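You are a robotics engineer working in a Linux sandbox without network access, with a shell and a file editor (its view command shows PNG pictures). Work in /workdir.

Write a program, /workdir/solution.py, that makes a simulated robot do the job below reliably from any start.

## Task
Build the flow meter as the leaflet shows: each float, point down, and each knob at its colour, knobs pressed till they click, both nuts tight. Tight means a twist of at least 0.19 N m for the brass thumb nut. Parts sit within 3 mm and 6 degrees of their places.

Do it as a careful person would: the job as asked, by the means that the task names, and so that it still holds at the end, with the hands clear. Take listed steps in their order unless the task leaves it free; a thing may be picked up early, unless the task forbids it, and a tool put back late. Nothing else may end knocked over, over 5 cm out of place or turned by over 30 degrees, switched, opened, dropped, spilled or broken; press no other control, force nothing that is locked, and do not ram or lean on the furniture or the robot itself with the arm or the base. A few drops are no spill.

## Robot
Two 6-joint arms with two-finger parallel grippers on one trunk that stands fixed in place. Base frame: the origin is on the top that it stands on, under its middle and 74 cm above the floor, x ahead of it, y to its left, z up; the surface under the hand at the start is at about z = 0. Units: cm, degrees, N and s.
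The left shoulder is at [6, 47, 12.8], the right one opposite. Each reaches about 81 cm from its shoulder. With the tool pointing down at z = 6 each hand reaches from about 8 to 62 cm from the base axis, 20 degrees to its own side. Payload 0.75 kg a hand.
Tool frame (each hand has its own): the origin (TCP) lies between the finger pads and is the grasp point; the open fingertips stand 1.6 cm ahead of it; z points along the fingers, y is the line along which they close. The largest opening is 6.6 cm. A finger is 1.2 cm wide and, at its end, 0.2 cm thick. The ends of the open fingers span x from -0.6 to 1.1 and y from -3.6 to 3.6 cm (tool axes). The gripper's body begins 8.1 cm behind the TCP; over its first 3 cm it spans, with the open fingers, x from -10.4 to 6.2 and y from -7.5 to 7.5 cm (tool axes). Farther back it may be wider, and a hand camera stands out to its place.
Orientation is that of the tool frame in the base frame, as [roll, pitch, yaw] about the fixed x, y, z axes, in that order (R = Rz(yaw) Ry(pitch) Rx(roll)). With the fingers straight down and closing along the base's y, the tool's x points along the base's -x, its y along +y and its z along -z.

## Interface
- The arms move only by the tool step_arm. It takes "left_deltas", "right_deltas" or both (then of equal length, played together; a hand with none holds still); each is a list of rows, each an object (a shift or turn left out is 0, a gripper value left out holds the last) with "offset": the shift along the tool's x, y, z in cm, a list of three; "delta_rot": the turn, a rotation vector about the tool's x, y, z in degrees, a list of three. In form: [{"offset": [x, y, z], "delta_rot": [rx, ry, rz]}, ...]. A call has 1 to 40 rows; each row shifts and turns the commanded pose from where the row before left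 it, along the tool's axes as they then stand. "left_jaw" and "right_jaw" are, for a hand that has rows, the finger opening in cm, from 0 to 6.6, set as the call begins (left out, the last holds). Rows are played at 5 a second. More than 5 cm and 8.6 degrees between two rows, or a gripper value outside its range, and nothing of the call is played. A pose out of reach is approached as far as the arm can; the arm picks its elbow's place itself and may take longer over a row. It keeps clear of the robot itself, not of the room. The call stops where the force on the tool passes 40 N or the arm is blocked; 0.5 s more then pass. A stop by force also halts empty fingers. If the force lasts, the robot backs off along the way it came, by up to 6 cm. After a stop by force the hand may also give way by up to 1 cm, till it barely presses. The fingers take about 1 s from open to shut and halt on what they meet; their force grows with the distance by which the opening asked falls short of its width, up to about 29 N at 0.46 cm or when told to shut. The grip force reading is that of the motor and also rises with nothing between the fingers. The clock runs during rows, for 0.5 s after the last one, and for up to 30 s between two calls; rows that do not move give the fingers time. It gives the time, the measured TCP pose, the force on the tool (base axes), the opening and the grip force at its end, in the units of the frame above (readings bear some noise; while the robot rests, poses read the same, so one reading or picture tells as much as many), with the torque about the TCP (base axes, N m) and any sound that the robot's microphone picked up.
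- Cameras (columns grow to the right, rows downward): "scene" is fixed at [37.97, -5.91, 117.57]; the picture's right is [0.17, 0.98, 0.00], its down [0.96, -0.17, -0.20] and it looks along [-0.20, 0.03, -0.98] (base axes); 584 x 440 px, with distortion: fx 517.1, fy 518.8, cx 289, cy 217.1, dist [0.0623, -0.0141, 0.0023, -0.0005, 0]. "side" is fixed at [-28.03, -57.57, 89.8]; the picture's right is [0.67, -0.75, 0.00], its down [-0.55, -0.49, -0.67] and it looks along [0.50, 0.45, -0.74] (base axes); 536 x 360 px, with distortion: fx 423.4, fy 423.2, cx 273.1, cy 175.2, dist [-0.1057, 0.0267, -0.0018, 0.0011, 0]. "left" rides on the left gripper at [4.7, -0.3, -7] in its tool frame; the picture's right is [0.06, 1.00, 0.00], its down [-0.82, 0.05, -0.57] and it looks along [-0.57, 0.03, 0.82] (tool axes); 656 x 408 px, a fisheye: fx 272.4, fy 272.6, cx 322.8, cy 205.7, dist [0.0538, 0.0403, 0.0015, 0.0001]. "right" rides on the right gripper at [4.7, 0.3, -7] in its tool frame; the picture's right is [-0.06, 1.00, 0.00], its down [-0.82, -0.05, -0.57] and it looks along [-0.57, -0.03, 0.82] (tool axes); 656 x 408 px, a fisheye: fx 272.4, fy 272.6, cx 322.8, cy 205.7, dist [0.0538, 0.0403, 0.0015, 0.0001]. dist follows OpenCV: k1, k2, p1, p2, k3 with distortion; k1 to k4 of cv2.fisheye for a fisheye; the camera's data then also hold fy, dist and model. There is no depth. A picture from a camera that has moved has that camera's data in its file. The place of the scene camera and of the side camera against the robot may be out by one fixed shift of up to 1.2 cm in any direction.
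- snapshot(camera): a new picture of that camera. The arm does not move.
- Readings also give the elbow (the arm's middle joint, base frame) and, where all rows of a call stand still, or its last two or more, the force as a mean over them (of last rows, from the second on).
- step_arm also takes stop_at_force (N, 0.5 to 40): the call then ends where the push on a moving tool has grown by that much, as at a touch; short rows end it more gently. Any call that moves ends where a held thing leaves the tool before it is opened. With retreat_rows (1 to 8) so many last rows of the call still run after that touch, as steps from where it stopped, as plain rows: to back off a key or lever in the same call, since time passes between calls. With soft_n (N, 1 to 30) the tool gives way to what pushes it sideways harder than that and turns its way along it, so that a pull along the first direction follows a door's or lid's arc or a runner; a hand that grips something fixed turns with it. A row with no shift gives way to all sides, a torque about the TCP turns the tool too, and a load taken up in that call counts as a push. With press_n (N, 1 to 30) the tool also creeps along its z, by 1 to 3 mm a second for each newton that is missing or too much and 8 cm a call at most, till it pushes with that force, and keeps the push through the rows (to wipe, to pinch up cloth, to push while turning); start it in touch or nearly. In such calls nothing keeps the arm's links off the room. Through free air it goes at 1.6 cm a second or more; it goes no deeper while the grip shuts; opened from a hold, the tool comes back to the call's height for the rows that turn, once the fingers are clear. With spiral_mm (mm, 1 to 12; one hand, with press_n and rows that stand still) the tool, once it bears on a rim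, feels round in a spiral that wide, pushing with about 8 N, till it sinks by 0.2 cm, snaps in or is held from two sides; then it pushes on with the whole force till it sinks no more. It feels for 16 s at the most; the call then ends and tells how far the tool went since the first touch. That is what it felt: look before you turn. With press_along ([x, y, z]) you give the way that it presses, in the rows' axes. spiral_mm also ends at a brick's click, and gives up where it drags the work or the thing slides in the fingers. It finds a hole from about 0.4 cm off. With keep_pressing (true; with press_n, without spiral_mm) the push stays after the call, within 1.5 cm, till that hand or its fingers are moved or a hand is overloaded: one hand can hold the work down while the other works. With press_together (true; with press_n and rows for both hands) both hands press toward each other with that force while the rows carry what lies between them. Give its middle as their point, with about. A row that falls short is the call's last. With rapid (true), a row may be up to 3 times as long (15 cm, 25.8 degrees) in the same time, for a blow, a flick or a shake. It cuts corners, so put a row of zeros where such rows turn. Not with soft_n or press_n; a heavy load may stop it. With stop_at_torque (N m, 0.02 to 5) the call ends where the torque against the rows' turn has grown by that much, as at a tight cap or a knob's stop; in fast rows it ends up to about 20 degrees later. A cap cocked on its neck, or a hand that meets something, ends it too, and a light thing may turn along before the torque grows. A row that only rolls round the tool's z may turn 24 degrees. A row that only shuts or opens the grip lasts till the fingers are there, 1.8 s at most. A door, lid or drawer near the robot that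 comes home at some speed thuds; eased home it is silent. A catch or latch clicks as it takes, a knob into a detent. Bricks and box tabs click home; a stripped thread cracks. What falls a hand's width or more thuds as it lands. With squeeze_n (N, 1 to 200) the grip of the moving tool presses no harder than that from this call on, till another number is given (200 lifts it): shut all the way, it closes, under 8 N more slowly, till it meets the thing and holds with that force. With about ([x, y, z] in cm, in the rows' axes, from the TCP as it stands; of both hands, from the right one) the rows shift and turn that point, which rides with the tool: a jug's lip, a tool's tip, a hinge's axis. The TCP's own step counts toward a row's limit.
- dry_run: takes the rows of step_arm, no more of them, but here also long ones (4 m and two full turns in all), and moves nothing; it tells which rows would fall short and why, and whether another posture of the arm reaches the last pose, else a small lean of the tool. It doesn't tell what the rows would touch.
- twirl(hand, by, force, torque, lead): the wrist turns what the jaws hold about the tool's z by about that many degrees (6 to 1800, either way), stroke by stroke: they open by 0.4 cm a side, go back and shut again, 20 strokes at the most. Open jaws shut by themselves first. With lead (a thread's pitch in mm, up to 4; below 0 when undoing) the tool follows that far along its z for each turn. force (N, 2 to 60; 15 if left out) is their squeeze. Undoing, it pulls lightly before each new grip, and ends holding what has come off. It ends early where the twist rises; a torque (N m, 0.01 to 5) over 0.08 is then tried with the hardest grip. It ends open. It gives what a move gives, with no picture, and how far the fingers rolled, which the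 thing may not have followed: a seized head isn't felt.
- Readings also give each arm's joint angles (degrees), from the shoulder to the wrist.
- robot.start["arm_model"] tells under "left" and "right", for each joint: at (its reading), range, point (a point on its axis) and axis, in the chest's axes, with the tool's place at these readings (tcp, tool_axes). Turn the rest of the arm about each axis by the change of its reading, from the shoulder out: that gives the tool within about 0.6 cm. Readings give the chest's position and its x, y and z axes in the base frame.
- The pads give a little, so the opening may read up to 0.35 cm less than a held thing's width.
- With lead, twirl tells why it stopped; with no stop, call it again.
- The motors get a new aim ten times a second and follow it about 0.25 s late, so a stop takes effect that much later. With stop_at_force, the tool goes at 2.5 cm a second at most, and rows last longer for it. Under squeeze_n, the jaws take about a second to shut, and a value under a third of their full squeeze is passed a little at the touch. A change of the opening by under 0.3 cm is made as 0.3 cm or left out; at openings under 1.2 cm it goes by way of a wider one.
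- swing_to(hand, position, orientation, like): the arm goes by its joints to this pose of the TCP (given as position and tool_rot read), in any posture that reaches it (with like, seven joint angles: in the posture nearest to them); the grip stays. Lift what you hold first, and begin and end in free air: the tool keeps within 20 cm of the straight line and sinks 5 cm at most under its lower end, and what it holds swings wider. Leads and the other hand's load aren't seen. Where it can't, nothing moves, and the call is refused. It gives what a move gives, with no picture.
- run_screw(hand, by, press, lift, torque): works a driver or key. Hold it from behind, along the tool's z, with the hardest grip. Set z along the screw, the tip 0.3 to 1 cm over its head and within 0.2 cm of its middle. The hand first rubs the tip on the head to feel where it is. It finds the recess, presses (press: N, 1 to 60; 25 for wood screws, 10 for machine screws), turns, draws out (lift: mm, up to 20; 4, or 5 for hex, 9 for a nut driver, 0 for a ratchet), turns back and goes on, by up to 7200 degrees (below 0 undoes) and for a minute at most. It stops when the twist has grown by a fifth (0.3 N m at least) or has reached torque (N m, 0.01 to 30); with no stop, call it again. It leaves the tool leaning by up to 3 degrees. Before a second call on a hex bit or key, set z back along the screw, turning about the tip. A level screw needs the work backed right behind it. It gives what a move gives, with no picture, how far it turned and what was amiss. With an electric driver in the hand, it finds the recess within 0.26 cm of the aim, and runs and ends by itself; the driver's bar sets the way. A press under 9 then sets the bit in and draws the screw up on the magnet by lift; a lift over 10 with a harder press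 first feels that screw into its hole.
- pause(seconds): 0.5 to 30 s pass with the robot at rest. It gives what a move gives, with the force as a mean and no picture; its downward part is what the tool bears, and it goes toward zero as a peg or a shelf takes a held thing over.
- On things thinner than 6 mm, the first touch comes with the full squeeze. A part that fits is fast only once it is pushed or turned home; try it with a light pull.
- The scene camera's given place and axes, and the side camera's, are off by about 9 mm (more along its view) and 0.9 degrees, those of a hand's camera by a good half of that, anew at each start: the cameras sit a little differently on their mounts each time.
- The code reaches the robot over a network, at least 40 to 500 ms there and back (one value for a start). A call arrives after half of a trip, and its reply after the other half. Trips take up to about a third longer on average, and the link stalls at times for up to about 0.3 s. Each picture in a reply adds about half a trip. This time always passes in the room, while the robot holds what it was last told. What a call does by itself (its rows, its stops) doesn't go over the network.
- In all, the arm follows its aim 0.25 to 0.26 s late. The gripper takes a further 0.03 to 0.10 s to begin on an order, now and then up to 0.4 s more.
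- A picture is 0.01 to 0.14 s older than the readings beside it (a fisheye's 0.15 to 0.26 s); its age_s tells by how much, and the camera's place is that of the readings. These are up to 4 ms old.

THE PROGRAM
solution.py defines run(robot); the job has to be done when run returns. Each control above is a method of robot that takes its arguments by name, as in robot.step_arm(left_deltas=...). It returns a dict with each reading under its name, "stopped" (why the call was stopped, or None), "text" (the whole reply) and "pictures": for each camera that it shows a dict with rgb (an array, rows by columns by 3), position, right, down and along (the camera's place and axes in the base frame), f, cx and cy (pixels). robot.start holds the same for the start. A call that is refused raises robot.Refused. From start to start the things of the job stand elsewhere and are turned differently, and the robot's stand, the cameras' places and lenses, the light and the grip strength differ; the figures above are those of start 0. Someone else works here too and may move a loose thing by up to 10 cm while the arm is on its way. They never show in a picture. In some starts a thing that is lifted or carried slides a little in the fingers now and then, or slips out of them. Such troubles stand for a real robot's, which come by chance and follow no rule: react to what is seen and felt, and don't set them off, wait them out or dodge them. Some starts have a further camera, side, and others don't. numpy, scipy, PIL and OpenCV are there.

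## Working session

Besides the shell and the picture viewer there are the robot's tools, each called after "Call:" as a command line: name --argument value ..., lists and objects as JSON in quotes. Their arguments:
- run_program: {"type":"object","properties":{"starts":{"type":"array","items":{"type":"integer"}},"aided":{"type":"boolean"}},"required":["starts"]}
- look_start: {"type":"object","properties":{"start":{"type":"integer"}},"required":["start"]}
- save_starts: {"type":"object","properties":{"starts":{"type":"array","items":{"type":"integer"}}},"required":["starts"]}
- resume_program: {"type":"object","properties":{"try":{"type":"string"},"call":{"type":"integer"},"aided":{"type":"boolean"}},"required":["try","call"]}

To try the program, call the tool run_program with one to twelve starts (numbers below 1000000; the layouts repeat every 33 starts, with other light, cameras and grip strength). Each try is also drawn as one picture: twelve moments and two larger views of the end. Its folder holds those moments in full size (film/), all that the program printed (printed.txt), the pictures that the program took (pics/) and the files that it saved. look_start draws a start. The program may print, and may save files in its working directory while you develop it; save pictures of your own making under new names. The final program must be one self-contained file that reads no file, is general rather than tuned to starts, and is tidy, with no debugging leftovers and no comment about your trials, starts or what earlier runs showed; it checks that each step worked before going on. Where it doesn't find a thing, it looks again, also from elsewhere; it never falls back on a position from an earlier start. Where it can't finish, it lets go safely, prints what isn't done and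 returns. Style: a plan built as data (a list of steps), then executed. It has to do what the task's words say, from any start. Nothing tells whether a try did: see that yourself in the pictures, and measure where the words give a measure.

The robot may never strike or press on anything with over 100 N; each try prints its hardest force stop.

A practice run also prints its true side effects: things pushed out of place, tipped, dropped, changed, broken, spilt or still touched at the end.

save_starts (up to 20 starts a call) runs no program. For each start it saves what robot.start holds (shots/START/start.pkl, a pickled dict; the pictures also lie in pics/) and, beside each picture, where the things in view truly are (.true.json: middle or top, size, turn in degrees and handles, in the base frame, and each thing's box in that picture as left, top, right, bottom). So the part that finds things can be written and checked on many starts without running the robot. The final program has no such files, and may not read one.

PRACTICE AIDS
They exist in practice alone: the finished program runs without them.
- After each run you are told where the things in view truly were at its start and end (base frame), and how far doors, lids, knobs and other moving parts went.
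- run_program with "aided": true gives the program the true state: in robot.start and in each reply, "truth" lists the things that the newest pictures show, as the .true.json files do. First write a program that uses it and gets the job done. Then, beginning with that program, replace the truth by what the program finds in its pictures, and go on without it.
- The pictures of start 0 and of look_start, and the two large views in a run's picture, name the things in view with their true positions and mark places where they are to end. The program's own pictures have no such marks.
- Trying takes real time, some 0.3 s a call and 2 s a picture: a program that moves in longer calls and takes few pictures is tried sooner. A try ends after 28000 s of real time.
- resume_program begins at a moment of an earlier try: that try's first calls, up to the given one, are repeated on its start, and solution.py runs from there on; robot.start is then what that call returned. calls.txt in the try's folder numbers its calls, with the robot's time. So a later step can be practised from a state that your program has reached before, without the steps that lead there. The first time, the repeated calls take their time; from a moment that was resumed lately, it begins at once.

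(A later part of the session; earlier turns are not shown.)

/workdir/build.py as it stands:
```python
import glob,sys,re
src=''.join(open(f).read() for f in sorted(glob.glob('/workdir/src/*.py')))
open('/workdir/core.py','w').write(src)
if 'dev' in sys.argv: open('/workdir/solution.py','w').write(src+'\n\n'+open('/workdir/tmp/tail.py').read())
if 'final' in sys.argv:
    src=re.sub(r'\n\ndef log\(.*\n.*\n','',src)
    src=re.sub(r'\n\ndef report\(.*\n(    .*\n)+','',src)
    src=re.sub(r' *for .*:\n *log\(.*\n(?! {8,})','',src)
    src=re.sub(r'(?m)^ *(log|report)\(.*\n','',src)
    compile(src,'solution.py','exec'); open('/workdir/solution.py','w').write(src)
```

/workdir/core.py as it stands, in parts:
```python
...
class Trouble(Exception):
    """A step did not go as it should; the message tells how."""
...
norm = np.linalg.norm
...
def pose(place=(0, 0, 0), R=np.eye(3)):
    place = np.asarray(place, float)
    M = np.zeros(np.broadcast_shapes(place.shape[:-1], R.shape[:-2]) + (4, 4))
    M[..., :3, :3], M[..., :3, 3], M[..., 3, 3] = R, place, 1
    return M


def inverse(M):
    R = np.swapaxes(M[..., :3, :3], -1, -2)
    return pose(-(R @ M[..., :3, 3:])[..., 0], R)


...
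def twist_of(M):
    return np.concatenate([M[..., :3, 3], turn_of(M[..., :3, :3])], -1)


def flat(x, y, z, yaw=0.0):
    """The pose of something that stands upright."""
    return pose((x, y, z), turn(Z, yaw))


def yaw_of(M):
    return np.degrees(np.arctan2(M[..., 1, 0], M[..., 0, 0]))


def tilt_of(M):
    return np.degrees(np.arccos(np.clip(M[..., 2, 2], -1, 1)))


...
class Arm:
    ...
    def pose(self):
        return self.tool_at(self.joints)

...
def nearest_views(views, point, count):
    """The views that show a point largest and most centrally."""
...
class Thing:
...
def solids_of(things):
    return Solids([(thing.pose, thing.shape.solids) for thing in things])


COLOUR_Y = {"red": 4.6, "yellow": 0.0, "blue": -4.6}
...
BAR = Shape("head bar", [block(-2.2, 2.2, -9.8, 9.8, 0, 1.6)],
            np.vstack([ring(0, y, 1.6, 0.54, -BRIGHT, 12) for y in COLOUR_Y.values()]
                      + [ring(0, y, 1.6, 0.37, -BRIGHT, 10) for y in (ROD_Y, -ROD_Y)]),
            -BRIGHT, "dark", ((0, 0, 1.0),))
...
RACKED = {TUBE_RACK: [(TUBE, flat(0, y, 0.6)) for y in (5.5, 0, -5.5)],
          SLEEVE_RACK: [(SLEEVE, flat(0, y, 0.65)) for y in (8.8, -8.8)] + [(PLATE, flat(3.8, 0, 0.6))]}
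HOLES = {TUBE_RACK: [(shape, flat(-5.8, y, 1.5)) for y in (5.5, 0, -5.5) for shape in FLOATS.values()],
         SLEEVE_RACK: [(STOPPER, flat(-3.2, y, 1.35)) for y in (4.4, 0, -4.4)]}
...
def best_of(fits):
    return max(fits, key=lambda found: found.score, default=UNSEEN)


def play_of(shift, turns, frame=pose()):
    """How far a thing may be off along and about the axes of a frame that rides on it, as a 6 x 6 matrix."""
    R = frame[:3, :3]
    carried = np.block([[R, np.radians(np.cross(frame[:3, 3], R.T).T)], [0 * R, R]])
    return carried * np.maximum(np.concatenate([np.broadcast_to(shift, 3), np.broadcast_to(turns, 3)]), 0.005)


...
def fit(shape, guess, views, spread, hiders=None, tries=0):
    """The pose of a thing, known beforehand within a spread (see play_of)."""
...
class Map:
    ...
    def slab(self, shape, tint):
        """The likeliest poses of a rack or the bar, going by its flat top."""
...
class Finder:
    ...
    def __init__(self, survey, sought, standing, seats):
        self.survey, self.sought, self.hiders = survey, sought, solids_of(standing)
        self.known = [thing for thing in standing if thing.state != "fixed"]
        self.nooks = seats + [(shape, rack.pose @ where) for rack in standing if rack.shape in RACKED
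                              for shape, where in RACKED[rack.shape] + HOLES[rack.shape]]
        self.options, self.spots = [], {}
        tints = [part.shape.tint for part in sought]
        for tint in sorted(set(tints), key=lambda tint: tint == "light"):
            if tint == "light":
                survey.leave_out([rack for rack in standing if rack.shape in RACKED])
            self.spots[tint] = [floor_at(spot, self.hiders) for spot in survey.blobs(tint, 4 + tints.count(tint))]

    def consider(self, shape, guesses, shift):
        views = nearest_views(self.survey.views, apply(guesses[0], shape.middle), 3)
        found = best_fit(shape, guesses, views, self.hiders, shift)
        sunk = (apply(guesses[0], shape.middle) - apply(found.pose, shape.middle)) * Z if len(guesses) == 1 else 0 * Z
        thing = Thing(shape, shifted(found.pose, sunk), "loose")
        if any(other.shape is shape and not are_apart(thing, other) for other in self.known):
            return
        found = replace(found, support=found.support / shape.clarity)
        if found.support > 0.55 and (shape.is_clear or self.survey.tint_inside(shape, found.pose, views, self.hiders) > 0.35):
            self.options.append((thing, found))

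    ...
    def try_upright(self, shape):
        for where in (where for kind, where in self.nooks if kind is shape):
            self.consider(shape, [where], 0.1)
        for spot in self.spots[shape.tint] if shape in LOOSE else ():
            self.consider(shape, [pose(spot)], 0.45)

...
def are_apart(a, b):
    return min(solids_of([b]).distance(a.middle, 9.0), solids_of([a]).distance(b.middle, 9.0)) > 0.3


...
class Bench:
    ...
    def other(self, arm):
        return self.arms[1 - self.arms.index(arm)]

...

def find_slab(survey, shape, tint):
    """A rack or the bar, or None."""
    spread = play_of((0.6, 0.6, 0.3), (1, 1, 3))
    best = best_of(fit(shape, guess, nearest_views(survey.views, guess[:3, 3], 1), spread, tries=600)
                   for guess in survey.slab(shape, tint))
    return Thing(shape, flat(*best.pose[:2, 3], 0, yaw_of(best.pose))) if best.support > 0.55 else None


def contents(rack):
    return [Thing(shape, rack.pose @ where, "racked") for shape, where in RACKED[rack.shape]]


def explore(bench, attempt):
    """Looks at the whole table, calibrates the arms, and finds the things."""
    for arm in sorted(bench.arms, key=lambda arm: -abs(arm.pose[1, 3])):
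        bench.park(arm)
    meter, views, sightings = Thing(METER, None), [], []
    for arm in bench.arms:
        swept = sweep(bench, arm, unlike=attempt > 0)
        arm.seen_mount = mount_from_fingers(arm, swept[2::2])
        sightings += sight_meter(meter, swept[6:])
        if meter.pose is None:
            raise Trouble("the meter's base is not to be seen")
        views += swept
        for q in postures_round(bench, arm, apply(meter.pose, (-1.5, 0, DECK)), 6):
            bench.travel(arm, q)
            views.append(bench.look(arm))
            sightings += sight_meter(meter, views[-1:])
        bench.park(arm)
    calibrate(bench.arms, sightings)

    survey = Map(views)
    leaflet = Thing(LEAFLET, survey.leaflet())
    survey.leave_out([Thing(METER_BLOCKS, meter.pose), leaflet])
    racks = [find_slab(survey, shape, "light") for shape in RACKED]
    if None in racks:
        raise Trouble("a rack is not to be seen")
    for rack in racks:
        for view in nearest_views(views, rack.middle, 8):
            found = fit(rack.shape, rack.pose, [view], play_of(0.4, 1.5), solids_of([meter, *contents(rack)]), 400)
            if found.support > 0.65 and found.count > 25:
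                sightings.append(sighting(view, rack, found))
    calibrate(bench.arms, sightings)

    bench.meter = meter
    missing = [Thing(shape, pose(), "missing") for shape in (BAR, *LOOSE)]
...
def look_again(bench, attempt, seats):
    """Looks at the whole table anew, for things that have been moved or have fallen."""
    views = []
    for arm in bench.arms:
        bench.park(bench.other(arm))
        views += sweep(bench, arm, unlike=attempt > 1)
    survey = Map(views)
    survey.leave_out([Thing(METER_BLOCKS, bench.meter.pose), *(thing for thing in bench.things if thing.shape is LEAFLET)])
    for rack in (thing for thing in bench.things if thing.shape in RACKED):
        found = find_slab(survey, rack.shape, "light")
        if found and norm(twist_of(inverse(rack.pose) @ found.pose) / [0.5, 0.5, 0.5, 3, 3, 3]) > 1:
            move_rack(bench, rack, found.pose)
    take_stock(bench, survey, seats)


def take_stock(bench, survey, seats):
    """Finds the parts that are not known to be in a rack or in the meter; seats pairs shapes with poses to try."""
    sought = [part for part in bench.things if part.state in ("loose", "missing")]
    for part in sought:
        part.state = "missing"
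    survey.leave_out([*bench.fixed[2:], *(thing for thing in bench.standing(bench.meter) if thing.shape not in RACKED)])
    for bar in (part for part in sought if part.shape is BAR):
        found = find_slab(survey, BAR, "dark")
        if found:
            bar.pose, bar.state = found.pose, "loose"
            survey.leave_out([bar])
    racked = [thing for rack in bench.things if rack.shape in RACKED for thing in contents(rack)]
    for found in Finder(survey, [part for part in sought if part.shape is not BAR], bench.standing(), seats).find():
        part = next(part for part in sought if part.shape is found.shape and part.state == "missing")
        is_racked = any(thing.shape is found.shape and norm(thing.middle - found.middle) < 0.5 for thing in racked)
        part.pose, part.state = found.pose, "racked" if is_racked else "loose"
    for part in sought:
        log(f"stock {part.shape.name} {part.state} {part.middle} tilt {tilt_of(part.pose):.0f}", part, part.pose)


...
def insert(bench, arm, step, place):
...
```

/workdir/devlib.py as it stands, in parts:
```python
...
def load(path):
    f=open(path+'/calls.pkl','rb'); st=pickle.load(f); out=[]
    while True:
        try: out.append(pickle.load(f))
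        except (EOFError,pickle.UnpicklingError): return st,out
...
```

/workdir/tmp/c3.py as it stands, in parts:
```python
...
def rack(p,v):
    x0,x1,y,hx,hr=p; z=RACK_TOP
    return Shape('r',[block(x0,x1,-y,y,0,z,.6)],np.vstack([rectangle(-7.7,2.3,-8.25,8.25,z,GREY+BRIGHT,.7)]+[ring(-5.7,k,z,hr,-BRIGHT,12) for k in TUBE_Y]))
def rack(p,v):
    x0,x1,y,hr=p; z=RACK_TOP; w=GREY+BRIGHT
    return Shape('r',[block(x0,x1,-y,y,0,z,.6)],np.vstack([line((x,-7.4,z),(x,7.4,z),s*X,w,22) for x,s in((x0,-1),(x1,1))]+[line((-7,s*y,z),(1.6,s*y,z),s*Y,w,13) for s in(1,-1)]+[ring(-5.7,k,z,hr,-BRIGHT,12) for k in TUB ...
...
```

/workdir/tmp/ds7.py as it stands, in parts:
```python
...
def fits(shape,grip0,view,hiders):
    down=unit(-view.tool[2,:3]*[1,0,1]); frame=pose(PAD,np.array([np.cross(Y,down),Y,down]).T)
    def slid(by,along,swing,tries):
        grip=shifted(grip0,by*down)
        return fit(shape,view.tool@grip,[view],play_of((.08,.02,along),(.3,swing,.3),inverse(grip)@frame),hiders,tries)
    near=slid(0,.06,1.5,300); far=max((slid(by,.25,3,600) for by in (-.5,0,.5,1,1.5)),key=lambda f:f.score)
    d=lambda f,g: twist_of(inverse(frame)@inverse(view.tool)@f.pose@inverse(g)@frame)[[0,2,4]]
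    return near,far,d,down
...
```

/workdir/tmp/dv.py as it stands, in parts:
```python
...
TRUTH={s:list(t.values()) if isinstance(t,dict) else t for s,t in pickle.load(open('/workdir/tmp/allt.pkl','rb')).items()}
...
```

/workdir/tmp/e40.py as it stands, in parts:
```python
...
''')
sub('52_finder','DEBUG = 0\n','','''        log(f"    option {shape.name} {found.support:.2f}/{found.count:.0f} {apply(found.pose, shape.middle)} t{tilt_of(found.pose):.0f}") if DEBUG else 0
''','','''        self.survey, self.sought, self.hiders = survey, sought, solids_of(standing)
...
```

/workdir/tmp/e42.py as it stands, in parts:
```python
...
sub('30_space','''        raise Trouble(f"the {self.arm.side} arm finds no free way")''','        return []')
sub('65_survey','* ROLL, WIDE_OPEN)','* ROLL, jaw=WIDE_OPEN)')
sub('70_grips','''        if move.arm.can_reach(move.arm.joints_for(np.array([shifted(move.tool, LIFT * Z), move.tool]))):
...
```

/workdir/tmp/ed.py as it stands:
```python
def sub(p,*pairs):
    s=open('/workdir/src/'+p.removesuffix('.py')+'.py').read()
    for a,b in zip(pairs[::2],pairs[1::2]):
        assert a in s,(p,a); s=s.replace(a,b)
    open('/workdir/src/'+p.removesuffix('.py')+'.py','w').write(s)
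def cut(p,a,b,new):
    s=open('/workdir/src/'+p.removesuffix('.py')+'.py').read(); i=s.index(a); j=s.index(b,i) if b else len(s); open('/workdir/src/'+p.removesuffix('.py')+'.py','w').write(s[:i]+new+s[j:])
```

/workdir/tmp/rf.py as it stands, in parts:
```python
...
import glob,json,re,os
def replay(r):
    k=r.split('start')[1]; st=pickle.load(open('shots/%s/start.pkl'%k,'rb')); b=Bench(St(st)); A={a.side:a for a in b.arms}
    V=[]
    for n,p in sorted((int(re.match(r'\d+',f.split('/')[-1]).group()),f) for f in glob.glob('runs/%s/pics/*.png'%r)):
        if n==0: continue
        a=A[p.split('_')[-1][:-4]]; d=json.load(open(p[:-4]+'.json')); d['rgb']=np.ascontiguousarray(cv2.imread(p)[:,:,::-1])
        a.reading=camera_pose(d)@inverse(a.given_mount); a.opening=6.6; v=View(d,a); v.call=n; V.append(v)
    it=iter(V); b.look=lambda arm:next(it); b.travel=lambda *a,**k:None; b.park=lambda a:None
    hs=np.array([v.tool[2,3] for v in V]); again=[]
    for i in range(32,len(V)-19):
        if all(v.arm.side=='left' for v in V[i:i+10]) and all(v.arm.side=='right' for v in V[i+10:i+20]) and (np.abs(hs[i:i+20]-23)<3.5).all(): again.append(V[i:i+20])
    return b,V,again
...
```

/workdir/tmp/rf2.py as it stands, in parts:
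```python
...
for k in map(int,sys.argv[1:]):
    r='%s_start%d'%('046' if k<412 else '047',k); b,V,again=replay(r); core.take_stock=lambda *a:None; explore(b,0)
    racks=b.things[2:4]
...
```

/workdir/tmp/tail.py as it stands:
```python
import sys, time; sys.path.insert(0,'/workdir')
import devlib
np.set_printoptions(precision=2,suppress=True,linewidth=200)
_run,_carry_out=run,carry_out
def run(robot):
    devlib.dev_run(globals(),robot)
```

```bash
cd /workdir && cp core.py tmp/core_v2.py && grep -n "def twist_of" -A6 src/*.py | head -12; grep -n "twist_of(inverse(.*/ \[" src/*.py; python3 - <<'E'
import sys; sys.path.insert(0,'tmp')
from ed import *
cut('65_survey','def find_slab','def explore','''def contents(rack):
    return [Thing(shape, rack.pose @ where, "racked") for shape, where in RACKED.get(rack.shape, ())]


def find_slab(survey, shape, guesses):
    """A rack or the bar at the best fitting of these poses, or None."""
    def fitted(guess):
        hiders = solids_of([part for part in contents(Thing(shape, guess)) if not part.shape.is_clear])
        views = nearest_views(survey.views, guess[:3, 3], 1)
        return fit(shape, guess, views, play_of((0.6, 0.6, 0.3), (1, 1, 3)), hiders, 600)

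    best = best_of(map(fitted, guesses))
    return Thing(shape, flat(*best.pose[:2, 3], 0, yaw_of(best.pose))) if best.support > 0.55 else None


def find_racks(survey):
    """Both racks. They are equally wide, so the second is not sought where the first stands."""
    racks = []
    for shape in RACKED:
        guesses = [where for where in survey.slab(shape, "light")
                   if all(are_apart(Thing(shape, where), rack) for rack in racks)]
        racks.append(find_slab(survey, shape, guesses))
        if racks[-1] is None:
            raise Trouble(f"the {shape.name} is not to be seen")
    return racks


''')
sub('65_survey','''    racks = [find_slab(survey, shape, "light") for shape in RACKED]
    if None in racks:
        raise Trouble("a rack is not to be seen")
''','''    racks = find_racks(survey)
''','''        found = find_slab(survey, rack.shape, "light")
        if found and norm(twist_of(inverse(rack.pose) @ found.pose) / [0.5, 0.5, 0.5, 3, 3, 3]) > 1:
''','''        guesses = [where for where in survey.slab(rack.shape, "light") if not differ(rack.pose, where, 16, 90)]
        found = find_slab(survey, rack.shape, guesses)
        if found and differ(rack.pose, found.pose, 0.5, 3):
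''','find_slab(survey, BAR, "dark")','find_slab(survey, BAR, survey.slab(BAR, "dark"))')
sub('52_finder','''        self.nooks = seats + [(shape, rack.pose @ where) for rack in standing if rack.shape in RACKED
                              for shape, where in RACKED[rack.shape] + HOLES[rack.shape]]
        self.options, self.spots = [], {}
''','''        self.holes = [(shape, rack.pose @ where) for rack in standing if rack.shape in RACKED
                      for shape, where in RACKED[rack.shape] + HOLES[rack.shape]]
        self.seats, self.options, self.spots = seats, [], {}
''','in self.nooks if','in self.seats + self.holes if',
'''    def consider(self''','''    def hovers(self, thing):
        """Whether a part would stand in the air over a hole into which it fits."""
        offsets = [(thing.pose - where)[:3, 3] for shape, where in self.holes if shape is thing.shape]
        return tilt_of(thing.pose) < 10 and any(norm(offset[:2]) < 0.7 and offset[2] > 0.5 for offset in offsets)

    def consider(self''',
'if any(other.shape is shape and not are_apart(thing, other) for other in self.known):','if self.hovers(thing) or any(other.shape is shape and not are_apart(thing, other) for other in self.known):')
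E
grep -n "def tilt_of" -B12 -A6 src/*.py
```

```text
src/10_geometry.py:75:def twist_of(M):
src/10_geometry.py-76-    return np.concatenate([M[..., :3, 3], turn_of(M[..., :3, :3])], -1)
src/10_geometry.py-77-
src/10_geometry.py-78-
src/10_geometry.py-79-def flat(x, y, z, yaw=0.0):
src/10_geometry.py-80-    """The pose of something that stands upright."""
src/10_geometry.py-81-    return pose((x, y, z), turn(Z, yaw))
src/65_survey.py:112:        if found and norm(twist_of(inverse(rack.pose) @ found.pose) / [0.5, 0.5, 0.5, 3, 3, 3]) > 1:
src/80_skills.py:192:        if norm(twist_of(inverse(grip) @ arm.load.pose) / [0.3, 0.3, 0.3, 4, 4, 4]) > 1:
src/10_geometry.py-76-    return np.concatenate([M[..., :3, 3], turn_of(M[..., :3, :3])], -1)
src/10_geometry.py-77-
src/10_geometry.py-78-
src/10_geometry.py-79-def flat(x, y, z, yaw=0.0):
src/10_geometry.py-80-    """The pose of something that stands upright."""
src/10_geometry.py-81-    return pose((x, y, z), turn(Z, yaw))
src/10_geometry.py-82-
src/10_geometry.py-83-
src/10_geometry.py-84-def yaw_of(M):
src/10_geometry.py-85-    return np.degrees(np.arctan2(M[..., 1, 0], M[..., 0, 0]))
src/10_geometry.py-86-
src/10_geometry.py-87-
src/10_geometry.py:88:def tilt_of(M):
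src/10_geometry.py-89-    return np.degrees(np.arccos(np.clip(M[..., 2, 2], -1, 1)))
src/10_geometry.py-90-
src/10_geometry.py-91-
src/10_geometry.py-92-def shifted(M, by):
src/10_geometry.py-93-    return pose(by) @ M
src/10_geometry.py-94-
```

```bash
cd /workdir && python3 - <<'E'
import sys; sys.path.insert(0,'tmp')
from ed import *
sub('10_geometry','def shifted(M, by):','''def differ(a, b, shift, angle):
    """Whether two poses are farther apart than a shift or an angle."""
    return norm(twist_of(inverse(a) @ b) / np.repeat([shift, angle], 3)) > 1


def shifted(M, by):''')
sub('80_skills','norm(twist_of(inverse(grip) @ arm.load.pose) / [0.3, 0.3, 0.3, 4, 4, 4]) > 1','differ(grip, arm.load.pose, 0.3, 4)')
E
python3 build.py
cat > tmp/rf4.py <<'E'
from rf import *
import core
core.log=lambda *a,**k:None; core.report=lambda *a,**k:None
def check(b,k,label,first):
    T=[t for t in TRUTH[k%33] if 'centre' in t]; o=[]
    parts=[t for t in b.things if t.state in('loose','racked','missing')]
    key=lambda n:n.split()[-1]
    def near(p,sh):
        c=[t for t in T if key(p.shape.name) in t['name'] and (p.shape.name.split()[0] in t['name'] or p.shape.name.split()[0] not in COLOUR_Y)]
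        return min((np.array(t['centre'])-p.middle-sh for t in c),key=norm) if c else np.full(3,99.)
    sh=np.median([near(p,0) for p in parts if p.state!='missing'],0)*[1,1,0]
    for p in parts:
        d=near(p,sh)
        if p.state=='missing': o.append(p.shape.name+' MISSING')
        elif norm(d[:2])>0.7 or abs(d[2])>0.3 or tilt_of(p.pose)>5: o.append('%s off %s tilt %.0f'%(p.shape.name,d,tilt_of(p.pose)))
    print(k,label,len(parts),'ok' if not o else o,flush=True)
for k in map(int,sys.argv[1:]):
    r='%s_start%d'%('046' if k<412 else '047',k); b,V,again=replay(r); explore(b,0); check(b,k,'first',1)
    for vs in again:
        it=iter(vs); b.look=lambda arm:next(it); look_again(b,1,[]); check(b,k,vs[0].call,0)
E
export OMP_NUM_THREADS=1; (python3 tmp/rf4.py 404 405 406 407 408 409 410 411 412 413 > tmp/a.txt 2>&1 &) ; timeout 550 python3 tmp/rf4.py 414 415 416 417 418 419 420 421 422 423 > tmp/b.txt 2>&1; sleep 25; cat tmp/a.txt tmp/b.txt
```

```text
404 first 18 ['nut off [99. 99. 99.] tilt 0', 'nut off [99. 99. 99.] tilt 0']
404 194 18 ['red knob MISSING', 'yellow knob off [ 6.47 -1.75 -0.  ] tilt 0', 'nut off [99. 99. 99.] tilt 0', 'nut off [99. 99. 99.] tilt 0']
405 first 18 ['nut off [99. 99. 99.] tilt 0', 'nut off [99. 99. 99.] tilt 0']
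406 first 18 ['stopper MISSING', 'stopper MISSING', 'nut MISSING', 'nut MISSING']
407 first 18 ['nut off [99. 99. 99.] tilt 0', 'nut off [99. 99. 99.] tilt 0']
408 first 18 ['nut off [99. 99. 99.] tilt 0', 'nut off [99. 99. 99.] tilt 0']
409 first 18 ['nut off [99. 99. 99.] tilt 0', 'nut off [99. 99. 99.] tilt 0']
410 first 18 ['nut off [99. 99. 99.] tilt 0', 'nut off [99. 99. 99.] tilt 0']
411 first 18 ['nut off [99. 99. 99.] tilt 1', 'nut off [99. 99. 99.] tilt 0']
411 193 18 ['red knob MISSING', 'yellow knob off [-4.5   6.17  0.  ] tilt 0', 'nut off [99. 99. 99.] tilt 0', 'nut off [99. 99. 99.] tilt 0']
412 first 18 ['nut off [99. 99. 99.] tilt 0', 'nut off [99. 99. 99.] tilt 0']
413 first 18 ['nut off [99. 99. 99.] tilt 0', 'nut off [99. 99. 99.] tilt 0']
413 205 18 ['red knob MISSING', 'yellow knob off [ 0.63 -5.76  0.  ] tilt 0', 'nut off [99. 99. 99.] tilt 0', 'nut off [99. 99. 99.] tilt 0']
413 392 18 ['red knob MISSING', 'yellow knob MISSING', 'blue knob MISSING', 'nut off [99. 99. 99.] tilt 0', 'nut off [99. 99. 99.] tilt 0']
413 470 18 ['red knob MISSING', 'yellow knob MISSING', 'blue knob MISSING', 'nut off [99. 99. 99.] tilt 0', 'nut off [99. 99. 99.] tilt 0']
414 first 18 ['nut off [99. 99. 99.] tilt 0', 'nut off [99. 99. 99.] tilt 0']
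415 first 18 ['stopper off [-0.14  0.04 -0.08] tilt 92', 'nut off [99. 99. 99.] tilt 1', 'nut off [99. 99. 99.] tilt 0']
416 first 18 ['nut off [99. 99. 99.] tilt 0', 'nut MISSING']
417 first 18 ['nut off [99. 99. 99.] tilt 0', 'nut off [99. 99. 99.] tilt 0']
417 233 18 ['red knob MISSING', 'yellow knob MISSING', 'blue knob off [ 4.17 -2.99  0.  ] tilt 0', 'nut off [99. 99. 99.] tilt 0', 'nut off [99. 99. 99.] tilt 0']
417 628 18 ['red knob MISSING', 'yellow knob MISSING', 'blue knob MISSING', 'red float MISSING', 'nut off [99. 99. 99.] tilt 0', 'nut off [99. 99. 99.] tilt 0']
418 first 18 ['nut off [99. 99. 99.] tilt 0', 'nut off [99. 99. 99.] tilt 0']
419 first 18 ['nut off [99. 99. 99.] tilt 0', 'nut off [99. 99. 99.] tilt 0']
420 first 18 ['nut off [99. 99. 99.] tilt 0', 'nut off [99. 99. 99.] tilt 0']
421 first 18 ['stopper MISSING', 'nut MISSING', 'nut MISSING']
422 first 18 ['nut off [99. 99. 99.] tilt 0', 'nut off [99. 99. 99.] tilt 0']
423 first 18 ['nut off [99. 99. 99.] tilt 0', 'nut off [99. 99. 99.] tilt 0']
423 149 18 ['red knob off [-1.34 -6.75  0.  ] tilt 1', 'nut off [99. 99. 99.] tilt 0', 'nut off [99. 99. 99.] tilt 0']
```

```bash
cd /workdir && mkdir -p tmp/old && cp tmp/core_v2.py tmp/old/core.py && sed -e 's/^from rf import \*/import sys; sys.path.insert(0,"\/workdir\/tmp\/old"); import core; sys.path.insert(0,"\/workdir\/tmp")\nfrom rf import */' tmp/rf4.py > tmp/rf4old.py; export OMP_NUM_THREADS=1; (python3 tmp/rf4old.py 406 415 > tmp/a.txt 2>&1 &) ; python3 tmp/rf4old.py 416 421 > tmp/b.txt 2>&1; sleep 8; cat tmp/a.txt tmp/b.txt; for r in 046_start406 047_start415 047_start416 047_start421 047_start413; do ls runs/$r/pics | grep png | sort -n | sed -n 5,40p | sed 's/.png//;s/_left/L/;s/_right/R/' | tr '\n' ' '; echo; done; python3 - <<'E'
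import sys; sys.path.insert(0,'tmp')
from dv import *
print({t['name'] for t in TRUTH[19]}); print([ {k:v for k,v in t.items() if k!='box'} for t in TRUTH[19] if 'stopper' in t['name'] or 'nut' in t['name']])
E
```

```text
406 first 18 ['stopper MISSING', 'stopper MISSING', 'nut MISSING', 'nut MISSING']
415 first 18 ['stopper off [-0.14  0.04 -0.08] tilt 92', 'nut off [99. 99. 99.] tilt 1', 'nut off [99. 99. 99.] tilt 0']
416 first 18 ['nut off [99. 99. 99.] tilt 0', 'nut MISSING']
421 first 18 ['stopper MISSING', 'nut MISSING', 'nut MISSING']
008L 013L 018L 022L 025L 029L 032L 036L 040L 043L 048L 052L 056L 060L 064L 068L 076R 080R 085R 088R 092R 095R 098R 102R 105R 108R 112R 115R 118R 122R 125R 128R 136L 141L 146L 149L 
009L 013L 018L 022L 026L 029L 033L 037L 040L 044L 050L 054L 058L 062L 066L 070L 078R 082R 087R 090R 094R 097R 101R 104R 107R 111R 115R 118R 122R 125R 128R 132R 138L 148L 152L 156L 
008L 012L 017L 020L 024L 027L 031L 034L 038L 042L 047L 051L 055L 059L 063L 067L 075R 079R 084R 087R 091R 094R 097R 101R 104R 107R 111R 114R 118R 121R 125R 128R 135L 141L 145L 150L 
009L 013L 018L 022L 025L 029L 033L 036L 040L 044L 049L 053L 057L 061L 065L 069L 077R 081R 086R 089R 093R 096R 099R 103R 106R 109R 114R 117R 121R 124R 128R 131R 139L 143L 147L 151L 
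008L 013L 018L 022L 025L 029L 032L 036L 040L 043L 048L 052L 056L 060L 064L 068L 076R 080R 085R 088R 092R 095R 098R 102R 105R 108R 112R 115R 119R 122R 126R 129R 137R 143R 148R 151R 
{'blue float', 'flow tube', 'yellow float', 'red valve knob', 'outlet stopper', 'yellow valve knob', 'backing plate', 'red float', 'head bar', 'spacer sleeve', 'blue valve knob'}
[{'name': 'outlet stopper', 'centre': [2.5, -17.0, 2.3], 'size': [2.3, 2.3, 4.6], 'yaw': 106.0, 'tilt': 0, 'foot_top_z': [0.0, 4.6]}, {'name': 'outlet stopper', 'centre': [15.6, -8.1, 2.3], 'size': [2.3, 2.3, 4.6], 'yaw': -88.0, 'tilt': 0, 'foot_top_z': [0.0, 4.6]}, {'name': 'outlet stopper', 'centre': [41.7, -0.7, 1.1], 'size': [2.3, 2.3, 4.6], 'yaw': 140.0, 'tilt': 90, 'foot_top_z': [-0.5, 2.7]}]
```

```bash
cd /workdir && sed -i 's/^def replay(r):/core.postures_round=lambda *a:[None]*6\ndef replay(r):/' tmp/rf.py && sed -i "s/        if p.state=='missing': o.append/        if p.shape is NUT and p.state!='missing': continue\n        if p.state=='missing': o.append/" tmp/rf4.py; export OMP_NUM_THREADS=1; (python3 tmp/rf4.py 406 413 > tmp/a.txt 2>&1 &) ; python3 tmp/rf4.py 416 421 417 > tmp/b.txt 2>&1; sleep 8; cat tmp/a.txt tmp/b.txt; python3 build.py final && python3 tmp/lint.py; diff tmp/final_v2.py solution.py | head -120
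```

```text
406 first 18 ok
413 first 18 ok
413 205 18 ['red knob MISSING', 'yellow knob off [ 0.63 -5.76  0.  ] tilt 0']
413 392 18 ['red knob MISSING', 'yellow knob MISSING', 'blue knob MISSING']
413 470 18 ['red knob MISSING', 'yellow knob MISSING', 'blue knob MISSING']
416 first 18 ok
421 first 18 ok
417 first 18 ok
417 233 18 ['red knob MISSING', 'yellow knob MISSING', 'blue knob off [ 4.17 -2.99  0.  ] tilt 0']
417 628 18 ['red knob MISSING', 'yellow knob MISSING', 'blue knob MISSING', 'red float MISSING']
undefined set()
long lines []
['logs = np.log(cv2.GaussianBlur(view.rgb.astype(np.float32), (0, 0), 0.6) + 4)', 'print(f"{step.shape.name}: {trouble}")', 'print(f"survey: {trouble}")', 'print(f"withdrawing: {trouble}")', 'print(f"Stopped, because {trouble}. Not done: {\', \'.join(step.shape.name for step in left)}.")']
91a92,96
> def differ(a, b, shift, angle):
>     """Whether two poses are farther apart than a shift or an angle."""
>     return norm(twist_of(inverse(a) @ b) / np.repeat([shift, angle], 3)) > 1
> 
> 
1131,1133c1136,1138
<         self.nooks = seats + [(shape, rack.pose @ where) for rack in standing if rack.shape in RACKED
<                               for shape, where in RACKED[rack.shape] + HOLES[rack.shape]]
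<         self.options, self.spots = [], {}
---
>         self.holes = [(shape, rack.pose @ where) for rack in standing if rack.shape in RACKED
>                       for shape, where in RACKED[rack.shape] + HOLES[rack.shape]]
>         self.seats, self.options, self.spots = seats, [], {}
1139a1145,1149
>     def hovers(self, thing):
>         """Whether a part would stand in the air over a hole into which it fits."""
>         offsets = [(thing.pose - where)[:3, 3] for shape, where in self.holes if shape is thing.shape]
>         return tilt_of(thing.pose) < 10 and any(norm(offset[:2]) < 0.7 and offset[2] > 0.5 for offset in offsets)
> 
1145c1155
<         if any(other.shape is shape and not are_apart(thing, other) for other in self.known):
---
>         if self.hovers(thing) or any(other.shape is shape and not are_apart(thing, other) for other in self.known):
1161c1171
<         for where in (where for kind, where in self.nooks if kind is shape):
---
>         for where in (where for kind, where in self.seats + self.holes if kind is shape):
1419,1423c1429,1440
< def find_slab(survey, shape, tint):
<     """A rack or the bar, or None."""
<     spread = play_of((0.6, 0.6, 0.3), (1, 1, 3))
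<     best = best_of(fit(shape, guess, nearest_views(survey.views, guess[:3, 3], 1), spread, tries=600)
<                    for guess in survey.slab(shape, tint))
---
> def contents(rack):
>     return [Thing(shape, rack.pose @ where, "racked") for shape, where in RACKED.get(rack.shape, ())]
> 
> 
> def find_slab(survey, shape, guesses):
>     """A rack or the bar at the best fitting of these poses, or None."""
>     def fitted(guess):
>         hiders = solids_of([part for part in contents(Thing(shape, guess)) if not part.shape.is_clear])
>         views = nearest_views(survey.views, guess[:3, 3], 1)
>         return fit(shape, guess, views, play_of((0.6, 0.6, 0.3), (1, 1, 3)), hiders, 600)
> 
>     best = best_of(map(fitted, guesses))
1427,1428c1444,1453
< def contents(rack):
<     return [Thing(shape, rack.pose @ where, "racked") for shape, where in RACKED[rack.shape]]
---
> def find_racks(survey):
>     """Both racks. They are equally wide, so the second is not sought where the first stands."""
>     racks = []
>     for shape in RACKED:
>         guesses = [where for where in survey.slab(shape, "light")
>                    if all(are_apart(Thing(shape, where), rack) for rack in racks)]
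>         racks.append(find_slab(survey, shape, guesses))
>         if racks[-1] is None:
>             raise Trouble(f"the {shape.name} is not to be seen")
>     return racks
1453,1455c1478
<     racks = [find_slab(survey, shape, "light") for shape in RACKED]
<     if None in racks:
<         raise Trouble("a rack is not to be seen")
---
>     racks = find_racks(survey)
1478,1479c1501,1503
<         found = find_slab(survey, rack.shape, "light")
<         if found and norm(twist_of(inverse(rack.pose) @ found.pose) / [0.5, 0.5, 0.5, 3, 3, 3]) > 1:
---
>         guesses = [where for where in survey.slab(rack.shape, "light") if not differ(rack.pose, where, 16, 90)]
>         found = find_slab(survey, rack.shape, guesses)
>         if found and differ(rack.pose, found.pose, 0.5, 3):
1491c1515
<         found = find_slab(survey, BAR, "dark")
---
>         found = find_slab(survey, BAR, survey.slab(BAR, "dark"))
1853c1877
<         if norm(twist_of(inverse(grip) @ arm.load.pose) / [0.3, 0.3, 0.3, 4, 4, 4]) > 1:
---
>         if differ(grip, arm.load.pose, 0.3, 4):
```

```bash
cd /workdir && cp solution.py tmp/final_v3.py
```

```text
(no output)
```

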